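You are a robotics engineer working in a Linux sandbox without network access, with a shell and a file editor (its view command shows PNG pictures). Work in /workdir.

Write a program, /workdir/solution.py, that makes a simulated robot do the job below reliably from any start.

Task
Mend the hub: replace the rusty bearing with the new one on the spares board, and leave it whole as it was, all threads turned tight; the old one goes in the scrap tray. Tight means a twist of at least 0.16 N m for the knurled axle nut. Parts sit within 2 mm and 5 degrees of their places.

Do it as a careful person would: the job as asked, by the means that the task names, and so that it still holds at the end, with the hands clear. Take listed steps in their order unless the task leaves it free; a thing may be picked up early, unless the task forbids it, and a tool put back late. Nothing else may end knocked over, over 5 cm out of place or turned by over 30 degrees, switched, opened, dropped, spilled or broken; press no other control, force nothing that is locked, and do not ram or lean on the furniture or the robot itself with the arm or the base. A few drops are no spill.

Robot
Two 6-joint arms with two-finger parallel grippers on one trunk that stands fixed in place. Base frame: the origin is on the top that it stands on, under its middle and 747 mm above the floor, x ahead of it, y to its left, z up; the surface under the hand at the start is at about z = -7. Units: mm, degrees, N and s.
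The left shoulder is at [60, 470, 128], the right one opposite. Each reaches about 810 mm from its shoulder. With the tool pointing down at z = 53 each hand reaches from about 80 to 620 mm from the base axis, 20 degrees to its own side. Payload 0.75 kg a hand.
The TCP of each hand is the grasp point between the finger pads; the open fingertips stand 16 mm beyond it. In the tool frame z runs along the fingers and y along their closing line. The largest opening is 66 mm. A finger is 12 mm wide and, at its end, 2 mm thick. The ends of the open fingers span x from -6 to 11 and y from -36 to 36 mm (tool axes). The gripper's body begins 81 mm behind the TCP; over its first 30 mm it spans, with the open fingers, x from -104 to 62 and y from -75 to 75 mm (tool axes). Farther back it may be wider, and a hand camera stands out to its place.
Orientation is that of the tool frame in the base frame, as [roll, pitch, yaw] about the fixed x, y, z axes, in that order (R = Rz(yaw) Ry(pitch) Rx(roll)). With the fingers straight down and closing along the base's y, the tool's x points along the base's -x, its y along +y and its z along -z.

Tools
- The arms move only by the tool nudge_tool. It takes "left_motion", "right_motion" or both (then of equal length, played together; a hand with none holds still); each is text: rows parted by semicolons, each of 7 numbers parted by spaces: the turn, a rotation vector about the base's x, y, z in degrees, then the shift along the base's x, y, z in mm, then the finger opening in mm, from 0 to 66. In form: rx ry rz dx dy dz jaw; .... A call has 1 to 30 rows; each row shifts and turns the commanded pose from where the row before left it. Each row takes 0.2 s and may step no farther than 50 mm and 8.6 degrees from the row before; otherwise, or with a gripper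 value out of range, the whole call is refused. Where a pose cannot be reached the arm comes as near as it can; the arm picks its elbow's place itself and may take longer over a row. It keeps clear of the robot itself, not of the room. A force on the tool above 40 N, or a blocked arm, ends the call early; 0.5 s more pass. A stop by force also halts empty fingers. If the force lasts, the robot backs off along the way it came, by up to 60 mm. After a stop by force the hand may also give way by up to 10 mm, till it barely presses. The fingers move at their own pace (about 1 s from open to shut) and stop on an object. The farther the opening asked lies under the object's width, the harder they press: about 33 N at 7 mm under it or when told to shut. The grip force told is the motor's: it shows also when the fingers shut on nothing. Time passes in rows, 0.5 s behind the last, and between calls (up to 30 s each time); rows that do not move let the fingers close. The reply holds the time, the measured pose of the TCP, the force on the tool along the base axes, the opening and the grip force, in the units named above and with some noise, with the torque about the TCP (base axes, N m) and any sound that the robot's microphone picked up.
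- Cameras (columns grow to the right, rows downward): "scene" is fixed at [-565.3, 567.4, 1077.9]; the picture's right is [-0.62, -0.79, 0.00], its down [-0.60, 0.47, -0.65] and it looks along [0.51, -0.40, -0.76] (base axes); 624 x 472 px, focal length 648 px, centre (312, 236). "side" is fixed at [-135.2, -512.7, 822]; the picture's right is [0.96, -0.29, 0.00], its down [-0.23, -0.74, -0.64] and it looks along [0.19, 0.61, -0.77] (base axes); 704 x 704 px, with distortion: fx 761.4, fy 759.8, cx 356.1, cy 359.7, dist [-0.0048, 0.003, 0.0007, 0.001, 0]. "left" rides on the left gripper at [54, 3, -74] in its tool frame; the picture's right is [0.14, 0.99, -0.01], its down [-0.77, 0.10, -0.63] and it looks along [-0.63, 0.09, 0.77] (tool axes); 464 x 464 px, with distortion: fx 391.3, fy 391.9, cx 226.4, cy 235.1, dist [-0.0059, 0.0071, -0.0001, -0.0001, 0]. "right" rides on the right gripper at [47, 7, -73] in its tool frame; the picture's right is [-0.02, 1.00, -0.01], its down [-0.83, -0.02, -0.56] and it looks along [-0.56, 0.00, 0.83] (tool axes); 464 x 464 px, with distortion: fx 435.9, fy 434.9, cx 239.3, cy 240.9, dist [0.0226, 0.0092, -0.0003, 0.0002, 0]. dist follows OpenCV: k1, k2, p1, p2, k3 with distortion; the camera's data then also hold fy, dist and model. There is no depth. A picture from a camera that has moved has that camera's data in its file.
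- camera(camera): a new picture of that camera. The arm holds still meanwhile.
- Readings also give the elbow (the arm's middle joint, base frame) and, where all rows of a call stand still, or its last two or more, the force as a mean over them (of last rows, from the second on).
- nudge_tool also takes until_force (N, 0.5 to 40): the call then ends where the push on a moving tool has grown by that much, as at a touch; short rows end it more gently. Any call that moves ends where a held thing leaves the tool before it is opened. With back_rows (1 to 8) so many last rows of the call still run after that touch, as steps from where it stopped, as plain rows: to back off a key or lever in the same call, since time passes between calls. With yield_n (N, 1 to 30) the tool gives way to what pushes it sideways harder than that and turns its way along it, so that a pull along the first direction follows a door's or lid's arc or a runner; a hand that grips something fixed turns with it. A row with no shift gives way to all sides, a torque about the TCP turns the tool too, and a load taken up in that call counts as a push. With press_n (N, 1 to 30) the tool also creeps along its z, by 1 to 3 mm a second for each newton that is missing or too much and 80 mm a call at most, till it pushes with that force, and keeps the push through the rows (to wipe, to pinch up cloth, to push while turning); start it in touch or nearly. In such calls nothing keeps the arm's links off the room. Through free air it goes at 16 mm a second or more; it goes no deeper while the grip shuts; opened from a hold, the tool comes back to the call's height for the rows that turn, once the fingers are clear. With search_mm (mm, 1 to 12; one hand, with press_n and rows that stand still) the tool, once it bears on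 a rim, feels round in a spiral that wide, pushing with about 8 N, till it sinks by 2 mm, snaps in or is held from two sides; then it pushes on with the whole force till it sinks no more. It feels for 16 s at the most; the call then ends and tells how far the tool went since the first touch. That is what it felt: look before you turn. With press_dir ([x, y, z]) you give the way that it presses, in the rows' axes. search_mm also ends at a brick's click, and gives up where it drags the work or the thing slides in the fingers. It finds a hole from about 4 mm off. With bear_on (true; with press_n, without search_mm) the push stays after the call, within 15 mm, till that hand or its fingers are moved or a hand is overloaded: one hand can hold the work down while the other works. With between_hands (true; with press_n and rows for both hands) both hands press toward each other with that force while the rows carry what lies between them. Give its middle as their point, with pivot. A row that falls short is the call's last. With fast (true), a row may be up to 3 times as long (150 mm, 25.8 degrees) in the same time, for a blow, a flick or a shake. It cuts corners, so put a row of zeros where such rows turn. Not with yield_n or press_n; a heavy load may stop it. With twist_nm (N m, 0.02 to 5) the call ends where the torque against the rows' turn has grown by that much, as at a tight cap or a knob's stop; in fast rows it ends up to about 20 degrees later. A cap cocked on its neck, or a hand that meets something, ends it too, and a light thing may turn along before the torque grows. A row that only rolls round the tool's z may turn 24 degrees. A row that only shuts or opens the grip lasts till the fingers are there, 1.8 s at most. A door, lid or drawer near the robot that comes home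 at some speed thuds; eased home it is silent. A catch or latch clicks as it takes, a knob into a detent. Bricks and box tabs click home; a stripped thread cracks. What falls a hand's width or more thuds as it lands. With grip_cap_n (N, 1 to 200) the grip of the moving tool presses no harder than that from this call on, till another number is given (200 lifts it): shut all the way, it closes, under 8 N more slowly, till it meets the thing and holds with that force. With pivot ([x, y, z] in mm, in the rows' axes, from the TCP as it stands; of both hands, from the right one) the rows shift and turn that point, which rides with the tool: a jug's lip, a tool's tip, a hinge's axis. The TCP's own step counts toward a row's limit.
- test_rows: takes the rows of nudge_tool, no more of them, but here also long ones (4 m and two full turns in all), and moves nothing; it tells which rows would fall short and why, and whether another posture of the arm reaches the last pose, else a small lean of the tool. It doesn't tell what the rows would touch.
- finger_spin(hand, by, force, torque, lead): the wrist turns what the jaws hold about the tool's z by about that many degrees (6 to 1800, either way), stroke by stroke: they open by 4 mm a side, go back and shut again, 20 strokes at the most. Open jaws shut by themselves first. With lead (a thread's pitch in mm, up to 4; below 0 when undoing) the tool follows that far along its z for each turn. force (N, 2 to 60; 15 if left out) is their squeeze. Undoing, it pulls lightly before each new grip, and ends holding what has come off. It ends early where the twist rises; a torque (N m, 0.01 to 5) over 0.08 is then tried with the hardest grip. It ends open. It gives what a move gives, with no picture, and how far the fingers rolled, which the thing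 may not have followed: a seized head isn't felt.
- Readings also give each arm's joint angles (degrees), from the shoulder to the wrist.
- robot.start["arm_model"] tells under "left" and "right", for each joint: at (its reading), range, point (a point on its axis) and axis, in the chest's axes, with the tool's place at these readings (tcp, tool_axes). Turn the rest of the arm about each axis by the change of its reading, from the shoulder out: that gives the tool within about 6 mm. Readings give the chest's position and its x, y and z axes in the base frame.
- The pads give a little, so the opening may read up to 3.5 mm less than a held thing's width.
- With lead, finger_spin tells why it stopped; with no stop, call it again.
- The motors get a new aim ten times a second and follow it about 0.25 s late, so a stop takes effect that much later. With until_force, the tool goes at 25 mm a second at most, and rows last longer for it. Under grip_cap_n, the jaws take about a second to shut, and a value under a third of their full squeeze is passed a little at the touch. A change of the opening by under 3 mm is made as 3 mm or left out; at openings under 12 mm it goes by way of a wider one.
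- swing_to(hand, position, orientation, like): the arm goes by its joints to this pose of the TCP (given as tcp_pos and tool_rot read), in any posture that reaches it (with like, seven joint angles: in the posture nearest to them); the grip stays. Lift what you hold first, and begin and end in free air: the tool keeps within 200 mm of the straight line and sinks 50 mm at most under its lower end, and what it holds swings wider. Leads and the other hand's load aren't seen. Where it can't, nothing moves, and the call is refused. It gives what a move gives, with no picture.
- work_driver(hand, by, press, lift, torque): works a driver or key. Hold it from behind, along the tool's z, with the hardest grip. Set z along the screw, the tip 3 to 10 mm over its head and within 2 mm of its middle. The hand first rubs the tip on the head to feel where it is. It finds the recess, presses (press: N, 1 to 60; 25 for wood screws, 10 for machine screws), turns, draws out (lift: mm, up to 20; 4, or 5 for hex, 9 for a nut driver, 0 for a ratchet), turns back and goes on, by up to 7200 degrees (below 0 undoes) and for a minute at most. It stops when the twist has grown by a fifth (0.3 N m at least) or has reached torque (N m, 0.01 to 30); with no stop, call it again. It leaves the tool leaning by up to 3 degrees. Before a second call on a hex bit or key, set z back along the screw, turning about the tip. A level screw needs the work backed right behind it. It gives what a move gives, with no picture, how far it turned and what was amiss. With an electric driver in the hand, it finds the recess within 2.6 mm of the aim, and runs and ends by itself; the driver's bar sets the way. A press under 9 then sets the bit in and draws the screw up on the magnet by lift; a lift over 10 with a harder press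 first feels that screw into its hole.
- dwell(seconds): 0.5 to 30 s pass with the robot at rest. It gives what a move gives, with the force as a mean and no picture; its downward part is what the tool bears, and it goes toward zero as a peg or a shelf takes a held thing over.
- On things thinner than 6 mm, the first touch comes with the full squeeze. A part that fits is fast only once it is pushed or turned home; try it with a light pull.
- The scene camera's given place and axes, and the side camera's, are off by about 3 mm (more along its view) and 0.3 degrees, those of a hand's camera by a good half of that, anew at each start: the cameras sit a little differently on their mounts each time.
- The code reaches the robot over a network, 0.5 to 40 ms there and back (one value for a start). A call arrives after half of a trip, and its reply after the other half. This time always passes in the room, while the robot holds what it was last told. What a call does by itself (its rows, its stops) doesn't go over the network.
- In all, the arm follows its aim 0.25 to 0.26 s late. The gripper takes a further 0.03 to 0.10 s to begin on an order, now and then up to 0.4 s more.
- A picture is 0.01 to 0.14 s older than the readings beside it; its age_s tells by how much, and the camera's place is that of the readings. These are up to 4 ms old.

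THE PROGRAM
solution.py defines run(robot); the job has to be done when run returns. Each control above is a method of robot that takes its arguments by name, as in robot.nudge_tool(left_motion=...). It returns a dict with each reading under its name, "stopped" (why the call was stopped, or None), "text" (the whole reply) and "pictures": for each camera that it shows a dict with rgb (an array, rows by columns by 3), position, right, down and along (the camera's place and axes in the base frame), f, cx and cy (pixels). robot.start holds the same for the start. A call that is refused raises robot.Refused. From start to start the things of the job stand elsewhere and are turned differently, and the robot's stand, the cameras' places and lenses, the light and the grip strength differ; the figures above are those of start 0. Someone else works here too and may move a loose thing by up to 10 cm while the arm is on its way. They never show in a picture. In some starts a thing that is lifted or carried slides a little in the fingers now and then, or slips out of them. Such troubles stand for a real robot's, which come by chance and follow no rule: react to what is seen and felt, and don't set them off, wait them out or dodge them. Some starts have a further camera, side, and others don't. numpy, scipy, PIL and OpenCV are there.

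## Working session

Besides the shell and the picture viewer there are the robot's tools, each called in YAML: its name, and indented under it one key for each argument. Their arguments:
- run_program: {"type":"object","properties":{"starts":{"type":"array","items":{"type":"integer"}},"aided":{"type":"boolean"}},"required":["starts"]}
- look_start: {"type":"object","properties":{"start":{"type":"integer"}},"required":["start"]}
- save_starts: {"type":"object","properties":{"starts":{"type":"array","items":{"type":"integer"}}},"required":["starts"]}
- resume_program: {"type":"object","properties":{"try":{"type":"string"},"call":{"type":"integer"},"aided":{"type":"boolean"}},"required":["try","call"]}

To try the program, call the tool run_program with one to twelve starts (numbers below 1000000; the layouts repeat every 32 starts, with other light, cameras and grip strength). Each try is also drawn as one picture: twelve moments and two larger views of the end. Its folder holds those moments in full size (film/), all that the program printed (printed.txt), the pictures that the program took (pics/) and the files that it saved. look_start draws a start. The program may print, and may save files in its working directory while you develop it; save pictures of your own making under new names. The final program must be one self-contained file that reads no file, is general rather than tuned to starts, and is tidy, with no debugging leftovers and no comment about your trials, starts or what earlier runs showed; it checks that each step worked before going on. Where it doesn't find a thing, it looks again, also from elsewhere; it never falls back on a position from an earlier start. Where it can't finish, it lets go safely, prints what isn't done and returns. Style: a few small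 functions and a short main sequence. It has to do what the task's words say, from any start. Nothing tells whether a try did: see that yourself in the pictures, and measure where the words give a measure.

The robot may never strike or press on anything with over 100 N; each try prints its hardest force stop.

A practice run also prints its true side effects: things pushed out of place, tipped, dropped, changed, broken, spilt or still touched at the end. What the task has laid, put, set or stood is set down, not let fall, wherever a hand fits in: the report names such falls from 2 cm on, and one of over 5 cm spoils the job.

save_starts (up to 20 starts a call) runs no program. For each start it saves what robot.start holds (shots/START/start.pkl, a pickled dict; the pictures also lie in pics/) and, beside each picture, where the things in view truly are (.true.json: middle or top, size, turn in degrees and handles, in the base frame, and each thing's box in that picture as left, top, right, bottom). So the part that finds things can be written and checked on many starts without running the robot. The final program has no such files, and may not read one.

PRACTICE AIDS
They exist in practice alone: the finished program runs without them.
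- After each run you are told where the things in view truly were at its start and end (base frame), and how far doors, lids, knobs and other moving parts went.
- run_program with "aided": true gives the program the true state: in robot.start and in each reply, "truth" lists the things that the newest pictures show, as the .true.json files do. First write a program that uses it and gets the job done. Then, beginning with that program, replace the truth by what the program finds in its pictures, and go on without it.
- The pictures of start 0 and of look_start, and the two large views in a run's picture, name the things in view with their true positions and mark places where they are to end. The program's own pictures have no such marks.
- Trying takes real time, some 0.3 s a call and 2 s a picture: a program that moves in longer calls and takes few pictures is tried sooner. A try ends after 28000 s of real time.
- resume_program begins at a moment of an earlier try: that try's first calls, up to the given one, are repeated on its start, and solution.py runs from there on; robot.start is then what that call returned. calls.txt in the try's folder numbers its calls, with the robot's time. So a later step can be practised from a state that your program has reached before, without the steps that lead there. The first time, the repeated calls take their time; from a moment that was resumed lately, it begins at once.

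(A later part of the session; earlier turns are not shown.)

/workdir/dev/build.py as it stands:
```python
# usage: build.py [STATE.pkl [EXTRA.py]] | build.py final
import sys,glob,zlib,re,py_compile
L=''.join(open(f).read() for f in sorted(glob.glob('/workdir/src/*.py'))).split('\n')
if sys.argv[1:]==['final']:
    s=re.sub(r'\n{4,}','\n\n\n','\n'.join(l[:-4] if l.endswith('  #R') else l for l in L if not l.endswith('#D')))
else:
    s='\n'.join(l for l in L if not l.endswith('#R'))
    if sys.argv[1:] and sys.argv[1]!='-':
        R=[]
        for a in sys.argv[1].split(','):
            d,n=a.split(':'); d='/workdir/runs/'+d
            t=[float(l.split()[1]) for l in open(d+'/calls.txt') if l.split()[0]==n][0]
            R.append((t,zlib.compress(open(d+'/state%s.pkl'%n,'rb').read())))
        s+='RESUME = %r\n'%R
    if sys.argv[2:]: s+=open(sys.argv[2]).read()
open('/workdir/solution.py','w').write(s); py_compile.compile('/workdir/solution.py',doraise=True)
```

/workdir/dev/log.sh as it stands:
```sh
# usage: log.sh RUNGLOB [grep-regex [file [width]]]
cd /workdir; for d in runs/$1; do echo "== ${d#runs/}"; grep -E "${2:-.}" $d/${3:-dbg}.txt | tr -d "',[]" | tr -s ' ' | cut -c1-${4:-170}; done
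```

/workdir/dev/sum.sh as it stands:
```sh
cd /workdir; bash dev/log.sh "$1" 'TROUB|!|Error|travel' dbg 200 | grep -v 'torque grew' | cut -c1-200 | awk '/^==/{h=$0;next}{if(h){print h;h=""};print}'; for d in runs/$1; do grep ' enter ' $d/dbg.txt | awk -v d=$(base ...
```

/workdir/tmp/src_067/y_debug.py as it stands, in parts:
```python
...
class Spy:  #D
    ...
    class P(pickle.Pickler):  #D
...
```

run_program:
  starts: [362,363,366,375,378,379,380,381,382,383,355,357]
  aided: true

```text
start 362: the program ran to its end; ended at 928 s after 732 calls; force stops 0; side effects: none; picture: runs/071_start362/film.png
truly, at the start (base frame, mm): axle stand middle [208.0, -99.0, 71.0], turned -67.0 degrees; hub shell middle [208.0, -99.0, 83.0], turned -67.0 degrees; bearing middle [174.0, -292.0, 6.0], turned 74.0 degrees; dust cap middle [208.0, -99.0, 130.0], turned -67.0 degrees; knurled axle nut middle [208.0, -99.0, 147.0], turned -162.0 degrees; rusty bearing middle [208.0, -99.0, 118.0], turned -67.0 degrees; scrap tray top [59.0, 264.0, -3.0], turned 67.0 degrees; orange t-shirt middle [283.0, 512.0, 25.0], its own corners (two of the hem, then the upper outer ends) [[252.0, 593.0, -6.0], [285.0, 521.0, -6.0], [196.0, 446.0, -6.0], [344.0, 583.0, -6.0]], the middle of its top edge [274.0, 419.0, -5.0], 21% lying open; spares board middle [149.0, -263.0, -3.0], turned -82.0 degrees; hub leaflet middle [389.0, 93.0, 125.0], turned -74.0 degrees
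truly, at the end (base frame, mm): axle stand middle [207.0, -99.0, 71.0], turned -66.0 degrees; hub shell middle [207.0, -99.0, 83.0], turned -56.0 degrees; bearing middle [207.0, -99.0, 118.0], turned 86.0 degrees; dust cap middle [207.0, -99.0, 130.0], turned -74.0 degrees; knurled axle nut middle [207.0, -99.0, 144.0], turned -70.0 degrees; rusty bearing middle [46.0, 270.0, 2.0], turned -55.0 degrees; scrap tray top [59.0, 264.0, -3.0], turned 67.0 degrees; orange t-shirt middle [283.0, 512.0, 25.0], its own corners (two of the hem, then the upper outer ends) [[252.0, 593.0, -6.0], [285.0, 521.0, -6.0], [196.0, 446.0, -6.0], [344.0, 583.0, -6.0]], the middle of its top edge [274.0, 419.0, -5.0], 21% lying open; spares board middle [149.0, -263.0, -3.0], turned -82.0 degrees; hub leaflet middle [389.0, 93.0, 125.0], turned -74.0 degrees
The axle nut is tight at 0.36 N m.
The hub is mended, and the rusty bearing is in the scrap tray.

start 363: the program ran to its end; ended at 1191 s after 995 calls; force stops 0; side effects: none; picture: runs/071_start363/film.png
truly, at the start (base frame, mm): axle stand middle [178.0, -152.0, 64.0], turned -94.0 degrees; bearing middle [204.0, -359.0, 0.0], turned -133.0 degrees; hub shell middle [178.0, -152.0, 75.0], turned -94.0 degrees; bearing middle [178.0, -152.0, 106.0], turned -94.0 degrees; dust cap middle [178.0, -152.0, 116.0], turned -94.0 degrees; knurled axle nut middle [178.0, -152.0, 128.0], turned -94.0 degrees; scrap tray top [190.0, 161.0, -1.0], turned 53.0 degrees; orange t-shirt middle [433.0, 417.0, 28.0], its own corners (two of the hem, then the upper outer ends) [[416.0, 501.0, -3.0], [437.0, 425.0, -3.0], [336.0, 365.0, -3.0], [505.0, 476.0, -3.0]], the middle of its top edge [408.0, 326.0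, -2.0], 21% lying open; spares board middle [146.0, -327.0, 0.0], turned -34.0 degrees
truly, at the end (base frame, mm): axle stand middle [179.0, -153.0, 64.0], turned -95.0 degrees; bearing middle [179.0, -153.0, 45.0], turned 123.0 degrees; hub shell middle [179.0, -153.0, 75.0], turned -96.0 degrees; bearing middle [179.0, -153.0, 106.0], turned -96.0 degrees; dust cap middle [179.0, -153.0, 116.0], turned -95.0 degrees; knurled axle nut middle [179.0, -153.0, 128.0], turned -41.0 degrees; rusty bearing middle [179.0, 168.0, 4.0], turned -129.0 degrees; scrap tray top [190.0, 161.0, -1.0], turned 53.0 degrees; orange t-shirt middle [433.0, 417.0, 28.0], its own corners (two of the hem, then the upper outer ends) [[416.0, 501.0, -3.0], [437.0, 425.0, -3.0], [336.0, 365.0, -3.0], [505.0, 476.0, -3.0]], the middle of its top edge [408.0, 326.0, -2.0], 21% lying open; spares board middle [146.0, -327.0, 0.0], turned -34.0 degrees; scrap tray middle [190.0, 161.0, 6.0], turned -127.0 degrees; hub leaflet middle [448.0, -78.0, 128.0], turned -77.0 degrees
The axle nut is tight at 0.23 N m.
The hub is mended, and the rusty bearing is in the scrap tray.

start 366: the program ran to its end; ended at 1222 s after 1004 calls; force stops 0; side effects: none; picture: runs/071_start366/film.png
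truly, at the start (base frame, mm): axle stand middle [121.0, -66.0, 70.0], turned -119.0 degrees; bearing middle [202.0, -278.0, 12.0], turned 144.0 degrees; hub shell middle [121.0, -66.0, 81.0], turned -119.0 degrees; bearing middle [121.0, -66.0, 113.0], turned -119.0 degrees; dust cap middle [121.0, -66.0, 124.0], turned -119.0 degrees; knurled axle nut middle [121.0, -66.0, 139.0], turned 65.0 degrees; scrap tray top [266.0, 227.0, 2.0], turned 71.0 degrees; hub leaflet middle [461.0, -107.0, 131.0], turned -96.0 degrees; spares board middle [214.0, -267.0, 3.0], turned -73.0 degrees; scrap tray middle [266.0, 227.0, 9.0], turned -109.0 degrees
truly, at the end (base frame, mm): axle stand middle [121.0, -66.0, 70.0], turned -119.0 degrees; hub shell middle [121.0, -66.0, 81.0], turned -120.0 degrees; bearing middle [121.0, -66.0, 113.0], turned -120.0 degrees; dust cap middle [120.0, -66.0, 124.0], turned -117.0 degrees; knurled axle nut middle [121.0, -66.0, 137.0], turned -105.0 degrees; rusty bearing middle [257.0, 226.0, 7.0], turned -42.0 degrees; scrap tray top [268.0, 228.0, 2.0], turned 71.0 degrees; orange t-shirt middle [522.0, 438.0, 31.0], its own corners (two of the hem, then the upper outer ends) [[515.0, 524.0, 0.0], [527.0, 446.0, 0.0], [419.0, 399.0, -1.0], [601.0, 488.0, -1.0]], the middle of its top edge [486.0, 351.0, 0.0], 21% lying open; scrap tray middle [268.0, 228.0, 9.0], turned -109.0 degrees; spares board middle [213.0, -267.0, 3.0], turned -73.0 degrees; hub leaflet middle [461.0, -107.0, 131.0], turned -96.0 degrees
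The axle nut is tight at 0.27 N m.
The hub is mended, and the rusty bearing is in the scrap tray.

start 375: the program ran to its end; ended at 961 s after 751 calls; force stops 0; side effects: none; picture: runs/071_start375/film.png
truly, at the start (base frame, mm): axle stand middle [180.0, 53.0, 72.0], turned -103.0 degrees; bearing middle [180.0, 53.0, 50.0], turned -103.0 degrees; hub shell middle [180.0, 53.0, 83.0], turned -103.0 degrees; bearing middle [81.0, -230.0, 9.0], turned -107.0 degrees; dust cap middle [180.0, 53.0, 129.0], turned -103.0 degrees; knurled axle nut middle [180.0, 53.0, 142.0], turned -103.0 degrees; rusty bearing middle [180.0, 53.0, 117.0], turned -103.0 degrees; scrap tray top [124.0, 203.0, 0.0], turned 84.0 degrees; hub leaflet middle [430.0, -61.0, 129.0], turned -88.0 degrees; orange t-shirt middle [495.0, 436.0, 29.0], its own corners (two of the hem, then the upper outer ends) [[494.0, 522.0, -2.0], [500.0, 443.0, -2.0], [390.0, 404.0, -2.0], [577.0, 480.0, -2.0]], the middle of its top edge [453.0, 351.0, -1.0], 21% lying open; scrap tray middle [124.0, 203.0, 7.0], turned -96.0 degrees; spares board middle [91.0, -259.0, 0.0], turned -74.0 degrees
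truly, at the end (base frame, mm): axle stand middle [180.0, 53.0, 72.0], turned -103.0 degrees; bearing middle [180.0, 53.0, 50.0], turned -105.0 degrees; hub shell middle [180.0, 53.0, 83.0], turned -104.0 degrees; bearing middle [180.0, 53.0, 117.0], turned -153.0 degrees; dust cap middle [180.0, 53.0, 129.0], turned -102.0 degrees; knurled axle nut middle [180.0, 53.0, 142.0], turned -88.0 degrees; rusty bearing middle [128.0, 201.0, 5.0], turned -121.0 degrees; scrap tray top [124.0, 203.0, 0.0], turned 84.0 degrees; orange t-shirt middle [495.0, 436.0, 29.0], its own corners (two of the hem, then the upper outer ends) [[494.0, 522.0, -2.0], [500.0, 443.0, -2.0], [390.0, 404.0, -2.0], [577.0, 480.0, -2.0]], the middle of its top edge [453.0, 351.0, -1.0], 21% lying open; spares board middle [91.0, -260.0, 0.0], turned -74.0 degrees; scrap tray middle [124.0, 203.0, 7.0], turned -96.0 degrees; hub leaflet middle [430.0, -61.0, 129.0], turned -88.0 degrees
The axle nut is tight at 0.28 N m.
The hub is mended, and the rusty bearing is in the scrap tray.

start 378: the program ran to its end; ended at 997 s after 778 calls; force stops 0; side effects: none; picture: runs/071_start378/film.png
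truly, at the start (base frame, mm): axle stand middle [236.0, 90.0, 74.0], turned -40.0 degrees; hub shell middle [236.0, 90.0, 87.0], turned -40.0 degrees; bearing middle [206.0, -296.0, 7.0], turned 21.0 degrees; dust cap middle [236.0, 90.0, 135.0], turned -40.0 degrees; knurled axle nut middle [236.0, 90.0, 150.0], turned 124.0 degrees; rusty bearing middle [236.0, 90.0, 123.0], turned -40.0 degrees; scrap tray top [162.0, 250.0, -2.0], turned 108.0 degrees; hub leaflet middle [461.0, 39.0, 127.0], turned -94.0 degrees; scrap tray middle [162.0, 250.0, 5.0], turned -72.0 degrees; spares board middle [217.0, -279.0, -2.0], turned -67.0 degrees; orange t-shirt middle [413.0, 478.0, 26.0], its own corners (two of the hem, then the upper outer ends) [[391.0, 561.0, -4.0], [416.0, 486.0, -4.0], [318.0, 422.0, -5.0], [482.0, 540.0, -5.0]], the middle of its top edge [392.0, 386.0, -4.0], 21% lying open
truly, at the end (base frame, mm): axle stand middle [235.0, 90.0, 74.0], turned -40.0 degrees; hub shell middle [235.0, 90.0, 87.0], turned -42.0 degrees; bearing middle [235.0, 90.0, 123.0], turned 41.0 degrees; dust cap middle [235.0, 90.0, 135.0], turned -29.0 degrees; knurled axle nut middle [235.0, 90.0, 149.0], turned 133.0 degrees; rusty bearing middle [165.0, 244.0, 3.0], turned -40.0 degrees; scrap tray top [162.0, 250.0, -2.0], turned 108.0 degrees; orange t-shirt middle [413.0, 478.0, 26.0], its own corners (two of the hem, then the upper outer ends) [[391.0, 561.0, -4.0], [416.0, 486.0, -4.0], [318.0, 422.0, -5.0], [482.0, 540.0, -5.0]], the middle of its top edge [392.0, 386.0, -4.0], 21% lying open; spares board middle [217.0, -279.0, -2.0], turned -67.0 degrees; scrap tray middle [162.0, 250.0, 5.0], turned -72.0 degrees
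The axle nut is tight at 0.23 N m.
The hub is mended, and the rusty bearing is in the scrap tray.

start 379: the program ran to its end; ended at 989 s after 767 calls; force stops 0; side effects: none; picture: runs/071_start379/film.png
truly, at the start (base frame, mm): axle stand middle [191.0, 0.0, 61.0], turned -109.0 degrees; hub shell middle [191.0, 0.0, 71.0], turned -109.0 degrees; bearing middle [213.0, -192.0, 0.0], turned 22.0 degrees; dust cap middle [191.0, 0.0, 113.0], turned -109.0 degrees; knurled axle nut middle [191.0, 0.0, 126.0], turned -109.0 degrees; rusty bearing middle [191.0, 0.0, 103.0], turned -109.0 degrees; scrap tray top [86.0, 216.0, -5.0], turned 113.0 degrees; hub leaflet middle [401.0, 117.0, 123.0], turned -71.0 degrees; spares board middle [205.0, -241.0, -6.0], turned -112.0 degrees; scrap tray middle [86.0, 216.0, 2.0], turned -67.0 degrees
truly, at the end (base frame, mm): axle stand middle [190.0, 0.0, 61.0], turned -110.0 degrees; hub shell middle [190.0, -1.0, 71.0], turned -113.0 degrees; bearing middle [190.0, -1.0, 103.0], turned 70.0 degrees; dust cap middle [190.0, -1.0, 113.0], turned -111.0 degrees; knurled axle nut middle [190.0, 0.0, 126.0], turned 142.0 degrees; rusty bearing middle [91.0, 217.0, -1.0], turned -134.0 degrees; scrap tray top [86.0, 216.0, -5.0], turned 113.0 degrees; orange t-shirt middle [330.0, 524.0, 23.0], its own corners (two of the hem, then the upper outer ends) [[304.0, 606.0, -8.0], [333.0, 532.0, -8.0], [239.0, 463.0, -8.0], [396.0, 590.0, -8.0]], the middle of its top edge [314.0, 431.0, -7.0], 21% lying open; spares board middle [205.0, -241.0, -6.0], turned -112.0 degrees; hub leaflet middle [401.0, 117.0, 123.0], turned -71.0 degrees
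The axle nut is tight at 0.35 N m.
The hub is mended, and the rusty bearing is in the scrap tray.

start 380: the program ran to its end; ended at 1207 s after 975 calls; force stops 0; side effects: none; picture: runs/071_start380/film.png
truly, at the start (base frame, mm): axle stand middle [144.0, 60.0, 73.0], turned -91.0 degrees; bearing middle [186.0, -235.0, 9.0], turned -98.0 degrees; hub shell middle [144.0, 60.0, 85.0], turned -91.0 degrees; bearing middle [144.0, 60.0, 119.0], turned -91.0 degrees; dust cap middle [144.0, 60.0, 131.0], turned -91.0 degrees; knurled axle nut middle [144.0, 60.0, 146.0], turned -98.0 degrees; scrap tray top [128.0, 282.0, 0.0], turned 105.0 degrees; orange t-shirt middle [380.0, 544.0, 28.0], its own corners (two of the hem, then the upper outer ends) [[358.0, 627.0, -2.0], [383.0, 552.0, -2.0], [286.0, 487.0, -3.0], [448.0, 607.0, -3.0]], the middle of its top edge [360.0, 452.0, -2.0], 21% lying open; hub leaflet middle [423.0, 163.0, 129.0], turned -70.0 degrees; scrap tray middle [128.0, 282.0, 7.0], turned -75.0 degrees; spares board middle [175.0, -205.0, 0.0], turned -103.0 degrees
truly, at the end (base frame, mm): axle stand middle [144.0, 60.0, 73.0], turned -91.0 degrees; hub shell middle [144.0, 59.0, 85.0], turned -92.0 degrees; bearing middle [144.0, 59.0, 119.0], turned -92.0 degrees; dust cap middle [144.0, 59.0, 131.0], turned -94.0 degrees; knurled axle nut middle [144.0, 60.0, 144.0], turned -90.0 degrees; rusty bearing middle [108.0, 281.0, 5.0], turned 2.0 degrees; scrap tray top [129.0, 277.0, 0.0], turned 105.0 degrees; orange t-shirt middle [380.0, 544.0, 28.0], its own corners (two of the hem, then the upper outer ends) [[358.0, 627.0, -2.0], [383.0, 552.0, -2.0], [286.0, 487.0, -3.0], [448.0, 607.0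, -3.0]], the middle of its top edge [360.0, 452.0, -2.0], 21% lying open; hub leaflet middle [423.0, 163.0, 129.0], turned -70.0 degrees; scrap tray middle [129.0, 277.0, 7.0], turned -75.0 degrees; spares board middle [174.0, -205.0, 0.0], turned -103.0 degrees
The axle nut is tight at 0.32 N m.
The hub is mended, and the rusty bearing is in the scrap tray.

start 381: the program ran to its end; ended at 1140 s after 968 calls; force stops 0; side effects: none; picture: runs/071_start381/film.png
truly, at the start (base frame, mm): axle stand middle [171.0, -84.0, 64.0], turned -17.0 degrees; bearing middle [117.0, -301.0, -2.0], turned 144.0 degrees; hub shell middle [171.0, -84.0, 76.0], turned -17.0 degrees; bearing middle [171.0, -84.0, 107.0], turned -17.0 degrees; dust cap middle [171.0, -84.0, 118.0], turned -17.0 degrees; knurled axle nut middle [171.0, -84.0, 134.0], turned -21.0 degrees; scrap tray top [152.0, 80.0, -3.0], turned 71.0 degrees; hub leaflet middle [418.0, -131.0, 126.0], turned -118.0 degrees; spares board middle [179.0, -340.0, -3.0], turned -109.0 degrees; orange t-shirt middle [518.0, 300.0, 25.0], its own corners (two of the hem, then the upper outer ends) [[521.0, 387.0, -5.0], [523.0, 307.0, -6.0], [411.0, 273.0, -6.0], [602.0, 341.0, -6.0]], the middle of its top edge [472.0, 218.0, -5.0], 21% lying open
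truly, at the end (base frame, mm): axle stand middle [171.0, -84.0, 64.0], turned -17.0 degrees; bearing middle [171.0, -84.0, 44.0], turned 166.0 degrees; hub shell middle [171.0, -84.0, 76.0], turned -16.0 degrees; bearing middle [172.0, -84.0, 107.0], turned -16.0 degrees; dust cap middle [171.0, -84.0, 118.0], turned -17.0 degrees; knurled axle nut middle [171.0, -84.0, 131.0], turned -118.0 degrees; rusty bearing middle [156.0, 82.0, 2.0], turned -11.0 degrees; scrap tray top [153.0, 80.0, -3.0], turned 71.0 degrees; spares board middle [179.0, -340.0, -3.0], turned -109.0 degrees; orange t-shirt middle [518.0, 300.0, 25.0], its own corners (two of the hem, then the upper outer ends) [[521.0, 387.0, -5.0], [523.0, 307.0, -6.0], [411.0, 273.0, -6.0], [602.0, 341.0, -6.0]], the middle of its top edge [472.0, 218.0, -5.0], 21% lying open; hub leaflet middle [418.0, -131.0, 126.0], turned -118.0 degrees
The axle nut is tight at 0.32 N m.
The hub is mended, and the rusty bearing is in the scrap tray.

start 382: the program ran to its end; ended at 951 s after 740 calls; force stops 0; side effects: none; picture: runs/071_start382/film.png
truly, at the start (base frame, mm): axle stand middle [104.0, 110.0, 76.0], turned -94.0 degrees; hub shell middle [104.0, 110.0, 89.0], turned -94.0 degrees; bearing middle [110.0, -240.0, 8.0], turned -99.0 degrees; dust cap middle [104.0, 110.0, 137.0], turned -94.0 degrees; knurled axle nut middle [104.0, 110.0, 151.0], turned -94.0 degrees; rusty bearing middle [104.0, 110.0, 124.0], turned -94.0 degrees; scrap tray top [179.0, 278.0, -1.0], turned 103.0 degrees; scrap tray middle [179.0, 278.0, 6.0], turned -77.0 degrees; orange t-shirt middle [466.0, 463.0, 28.0], its own corners (two of the hem, then the upper outer ends) [[460.0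, 550.0, -3.0], [470.0, 471.0, -3.0], [363.0, 426.0, -3.0], [545.0, 512.0, -3.0]], the middle of its top edge [428.0, 377.0, -2.0], 21% lying open; spares board middle [127.0, -239.0, -1.0], turned -82.0 degrees; hub leaflet middle [441.0, -19.0, 128.0], turned -109.0 degrees
truly, at the end (base frame, mm): axle stand middle [104.0, 110.0, 76.0], turned -94.0 degrees; hub shell middle [104.0, 109.0, 89.0], turned -98.0 degrees; bearing middle [104.0, 109.0, 124.0], turned -149.0 degrees; dust cap middle [104.0, 109.0, 137.0], turned -88.0 degrees; knurled axle nut middle [104.0, 110.0, 151.0], turned -168.0 degrees; rusty bearing middle [180.0, 278.0, 5.0], turned -43.0 degrees; scrap tray top [179.0, 278.0, -1.0], turned 103.0 degrees; orange t-shirt middle [466.0, 463.0, 28.0], its own corners (two of the hem, then the upper outer ends) [[460.0, 550.0, -3.0], [470.0, 471.0, -3.0], [363.0, 426.0, -3.0], [545.0, 512.0, -3.0]], the middle of its top edge [428.0, 377.0, -2.0], 21% lying open; scrap tray middle [179.0, 278.0, 6.0], turned -77.0 degrees; spares board middle [133.0, -239.0, -1.0], turned -81.0 degrees
The axle nut is tight at 0.31 N m.
The hub is mended, and the rusty bearing is in the scrap tray.

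start 383: the program ran to its end; ended at 1221 s after 1008 calls; force stops 0; side effects: none; picture: runs/071_start383/film.png
truly, at the start (base frame, mm): axle stand middle [169.0, -123.0, 63.0], turned -82.0 degrees; bearing middle [237.0, -378.0, 4.0], turned -111.0 degrees; hub shell middle [169.0, -123.0, 74.0], turned -82.0 degrees; bearing middle [169.0, -123.0, 106.0], turned -82.0 degrees; dust cap middle [169.0, -123.0, 117.0], turned -82.0 degrees; knurled axle nut middle [169.0, -123.0, 131.0], turned 147.0 degrees; scrap tray top [80.0, 185.0, -5.0], turned 130.0 degrees; orange t-shirt middle [292.0, 439.0, 24.0], its own corners (two of the hem, then the upper outer ends) [[258.0, 518.0, -7.0], [294.0, 448.0, -7.0], [207.0, 370.0, -8.0], [351.0, 511.0, -8.0]], the middle of its top edge [285.0, 345.0, -7.0], 21% lying open; spares board middle [207.0, -341.0, -5.0], turned -103.0 degrees
truly, at the end (base frame, mm): axle stand middle [169.0, -123.0, 63.0], turned -82.0 degrees; bearing middle [169.0, -123.0, 42.0], turned -65.0 degrees; hub shell middle [169.0, -123.0, 74.0], turned -83.0 degrees; bearing middle [169.0, -123.0, 106.0], turned -83.0 degrees; dust cap middle [169.0, -123.0, 117.0], turned -75.0 degrees; knurled axle nut middle [169.0, -123.0, 130.0], turned -19.0 degrees; rusty bearing middle [80.0, 187.0, 0.0], turned -96.0 degrees; scrap tray top [80.0, 185.0, -5.0], turned 130.0 degrees; orange t-shirt middle [292.0, 439.0, 24.0], its own corners (two of the hem, then the upper outer ends) [[258.0, 518.0, -7.0], [294.0, 448.0, -7.0], [207.0, 370.0, -8.0], [351.0, 511.0, -8.0]], the middle of its top edge [285.0, 345.0, -7.0], 21% lying open; spares board middle [207.0, -341.0, -5.0], turned -103.0 degrees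; hub leaflet middle [394.0, 74.0, 124.0], turned -59.0 degrees
The axle nut is tight at 0.31 N m.
The hub is mended, and the rusty bearing is in the scrap tray.

start 355: the program ran to its end; ended at 1110 s after 920 calls; force stops 0; side effects: none; picture: runs/071_start355/film.png
truly, at the start (base frame, mm): axle stand middle [148.0, -17.0, 72.0], turned -107.0 degrees; bearing middle [126.0, -285.0, -1.0], turned -73.0 degrees; hub shell middle [148.0, -17.0, 84.0], turned -107.0 degrees; bearing middle [148.0, -17.0, 119.0], turned -107.0 degrees; dust cap middle [148.0, -17.0, 131.0], turned -107.0 degrees; knurled axle nut middle [148.0, -17.0, 147.0], turned -99.0 degrees; scrap tray top [90.0, 241.0, -2.0], turned 91.0 degrees; hub leaflet middle [381.0, -22.0, 126.0], turned -91.0 degrees; orange t-shirt middle [441.0, 346.0, 26.0], its own corners (two of the hem, then the upper outer ends) [[447.0, 432.0, -5.0], [447.0, 353.0, -5.0], [334.0, 322.0, -5.0], [526.0, 384.0, -5.0]], the middle of its top edge [393.0, 265.0, -4.0], 21% lying open; scrap tray middle [90.0, 241.0, 4.0], turned -89.0 degrees
truly, at the end (base frame, mm): axle stand middle [148.0, -17.0, 72.0], turned -107.0 degrees; bearing middle [148.0, -17.0, 49.0], turned -68.0 degrees; hub shell middle [148.0, -17.0, 84.0], turned -109.0 degrees; bearing middle [148.0, -17.0, 119.0], turned -109.0 degrees; dust cap middle [148.0, -17.0, 131.0], turned -108.0 degrees; knurled axle nut middle [148.0, -17.0, 145.0], turned 124.0 degrees; rusty bearing middle [67.0, 222.0, 3.0], turned -104.0 degrees; scrap tray top [86.0, 237.0, -2.0], turned 89.0 degrees; orange t-shirt middle [441.0, 346.0, 26.0], its own corners (two of the hem, then the upper outer ends) [[447.0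, 432.0, -5.0], [447.0, 353.0, -5.0], [334.0, 322.0, -5.0], [526.0, 384.0, -5.0]], the middle of its top edge [393.0, 265.0, -4.0], 21% lying open; scrap tray middle [86.0, 237.0, 4.0], turned -91.0 degrees
The axle nut is tight at 0.28 N m.
The hub is mended, and the rusty bearing is in the scrap tray.

start 357: the program ran to its end; ended at 1394 s after 1080 calls; force stops 0; side effects: none; picture: runs/071_start357/film.png
truly, at the start (base frame, mm): axle stand middle [147.0, 40.0, 75.0], turned -103.0 degrees; bearing middle [12.0, -276.0, 3.0], turned -176.0 degrees; hub shell middle [147.0, 40.0, 87.0], turned -103.0 degrees; bearing middle [147.0, 40.0, 121.0], turned -103.0 degrees; dust cap middle [147.0, 40.0, 132.0], turned -103.0 degrees; knurled axle nut middle [147.0, 40.0, 147.0], turned -178.0 degrees; scrap tray top [88.0, 210.0, 2.0], turned 89.0 degrees; orange t-shirt middle [448.0, 411.0, 30.0], its own corners (two of the hem, then the upper outer ends) [[451.0, 498.0, 0.0], [453.0, 418.0, 0.0], [341.0, 385.0, -1.0], [532.0, 452.0, -1.0]], the middle of its top edge [402.0, 329.0, 0.0], 21% lying open; hub leaflet middle [389.0, 37.0, 131.0], turned -88.0 degrees; scrap tray middle [88.0, 210.0, 9.0], turned -91.0 degrees; spares board middle [65.0, -305.0, 2.0], turned -42.0 degrees
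truly, at the end (base frame, mm): axle stand middle [148.0, 41.0, 75.0], turned -103.0 degrees; hub shell middle [148.0, 41.0, 87.0], turned -97.0 degrees; bearing middle [148.0, 41.0, 121.0], turned -97.0 degrees; dust cap middle [147.0, 41.0, 132.0], turned -102.0 degrees; knurled axle nut middle [148.0, 41.0, 146.0], turned -151.0 degrees; rusty bearing middle [87.0, 213.0, 7.0], turned -69.0 degrees; scrap tray top [88.0, 210.0, 2.0], turned 89.0 degrees; orange t-shirt middle [448.0, 411.0, 30.0], its own corners (two of the hem, then the upper outer ends) [[451.0, 498.0, 0.0], [453.0, 418.0, 0.0], [341.0, 385.0, -1.0], [532.0, 452.0, -1.0]], the middle of its top edge [402.0, 329.0, 0.0], 21% lying open; spares board middle [78.0, -313.0, 2.0], turned -43.0 degrees
The axle nut is tight at 0.29 N m.
The hub is mended, and the rusty bearing is in the scrap tray.
```

```bash
cd /workdir && bash dev/sum.sh '071_*' | cut -c1-150; python3 - <<'E'
import glob,re
for d in sorted(glob.glob('runs/071_start*')):
    t=[re.sub(r"[\[\]',]",' ',l).split() for l in open(d+'/all.txt') if ' tighten ' in l and 'lag' in l]
    print(d[-3:],'tw',' '.join(x[5] for x in t[-7:]))
E
python3 dev/build.py final && cp solution.py tmp/final_072.py && rm -rf tmp/src_072 && cp -r src tmp/src_072 && diff tmp/final_067.py solution.py; awk 'length>120' solution.py | wc -l; grep -nE '#D|truth|TRUTH|note\(|open\(|pickle' solution.py | wc -l
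```

```text
== 071_start357
491/624 TROUBLE the fingers do not get round the new bearing | mount:1630 slide_on:1392 over_axle:1358 fetch:1235 pick_up:1130 grasp:1065
515/668 TROUBLE the fingers do not get round the new bearing | mount:1630 slide_on:1392 over_axle:1358 fetch:1235 pick_up:1130 grasp:1065
540/716 TROUBLE the fingers do not get round the new bearing | mount:1630 slide_on:1392 over_axle:1358 fetch:1235 pick_up:1130 grasp:1065
611/827 ! left stopped in row 7 (left hand): the held thing left the tool; the commanded pose is now the measured one 181.92 -44.24 134.01 -0.2 1.0 -0
611/827 TROUBLE the left arm was stopped on its way | mount:1630 slide_on:1392 over_axle:1359 find_hub:821 look:767 travel:733 follow:504 play:493
== 071_start380
391/485 travel left 133.17 152.91 165.31 -78. -13. 119. 2. 47. -1. room -5 ends -5 7
071_start379 new bearing=3
071_start381 spacer tube=2
355 tw 0.13 0.2 0.21 0.16 0.22 0.24 0.28
357 tw 0.1 0.25 0.26 0.29
362 tw 0.0 0.24 0.29 0.36
363 tw 0.12 0.23 0.24 0.27 0.23
366 tw 0.25 0.24 0.23 0.27
375 tw 0.09 0.07 0.09 0.17 0.24 0.26 0.28
378 tw 0.16 0.1 0.06 0.21 0.24 0.28 0.23
379 tw 0.2 0.26 0.16 0.35
380 tw 0.18 0.28 0.32
381 tw 0.11 0.29 0.28 0.32
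382 tw 0.13 0.08 0.12 0.18 0.2 0.28 0.31
383 tw 0.12 0.2 0.2 0.24 0.24 0.31
1118c1118
<     """Set the load down at a place by touch, and let go."""
---
>     """Set the load down at a place by touch, and let go; a place that is not felt to be free is struck off."""
1124,1125c1124,1127
<     arm.move(raised(rest @ inv(arm.hold), 28))
<     if arm.creep(raised(rest @ inv(arm.hold), 8), stride=6) > 2 or arm.creep(raised(rest @ inv(arm.hold), -12)) < 0.5:
---
>     pose = rest @ inv(arm.hold)
>     arm.move(raised(pose, 28))
>     if arm.creep(raised(pose, 8 if part.ring_like else 5), stride=6) > 2 or arm.creep(raised(pose, -12)) < 0.5:
>         bench.bare &= distances(place) > part.radius
1452c1454
<     excess = 0
---
>     arm.pull, excess = -12, 0       # bearing down keeps the stand from turning along
0
0
```

```bash
cd /workdir && python3 - <<'E'
import glob,re,collections,numpy as np
R=collections.defaultdict(lambda:([],[])); P=([],[]); A=([],[])
for d in sorted(glob.glob('runs/06[0-9]_start*')+glob.glob('runs/07[01]_start*')):
    try: t=[re.sub(r"[\[\]',]",' ',l).split() for l in open(d+'/all.txt') if ' tighten ' in l and 'lag' in l]
    except Exception: continue
    if not t: continue
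    new=int(d[5:8])>=69
    try: R[int(d.split('start')[1])%32][new].append(round((float(t[-1][7])-float(t[-1][6]))%360))
    except Exception: continue
    P[new].append(max(float(x[5]) for x in t))
print({k:v for k,v in sorted(R.items()) if v[0] and v[1]})
for k in (0,1): print('peak twist',['before','after'][k],len(P[k]),np.min(P[k]),np.median(P[k]),np.max(P[k]))
E
```

```text
{2: ([148, 147], [148]), 3: ([226, 207], [231]), 5: ([323, 320], [312]), 8: ([220, 211], [216]), 10: ([1], [356]), 11: ([55, 47], [54]), 12: ([55, 53], [51]), 14: ([16, 8, 9], [14]), 16: ([80, 87, 80], [87]), 21: ([279, 289], [292]), 22: ([111], [108]), 23: ([357], [15]), 26: ([204], [173]), 27: ([259], [252]), 28: ([0], [1]), 29: ([284, 277], [259]), 30: ([265], [286]), 31: ([58], [63])}
peak twist before 52 0.26 0.33 0.47
peak twist after 18 0.27 0.31 0.38
```

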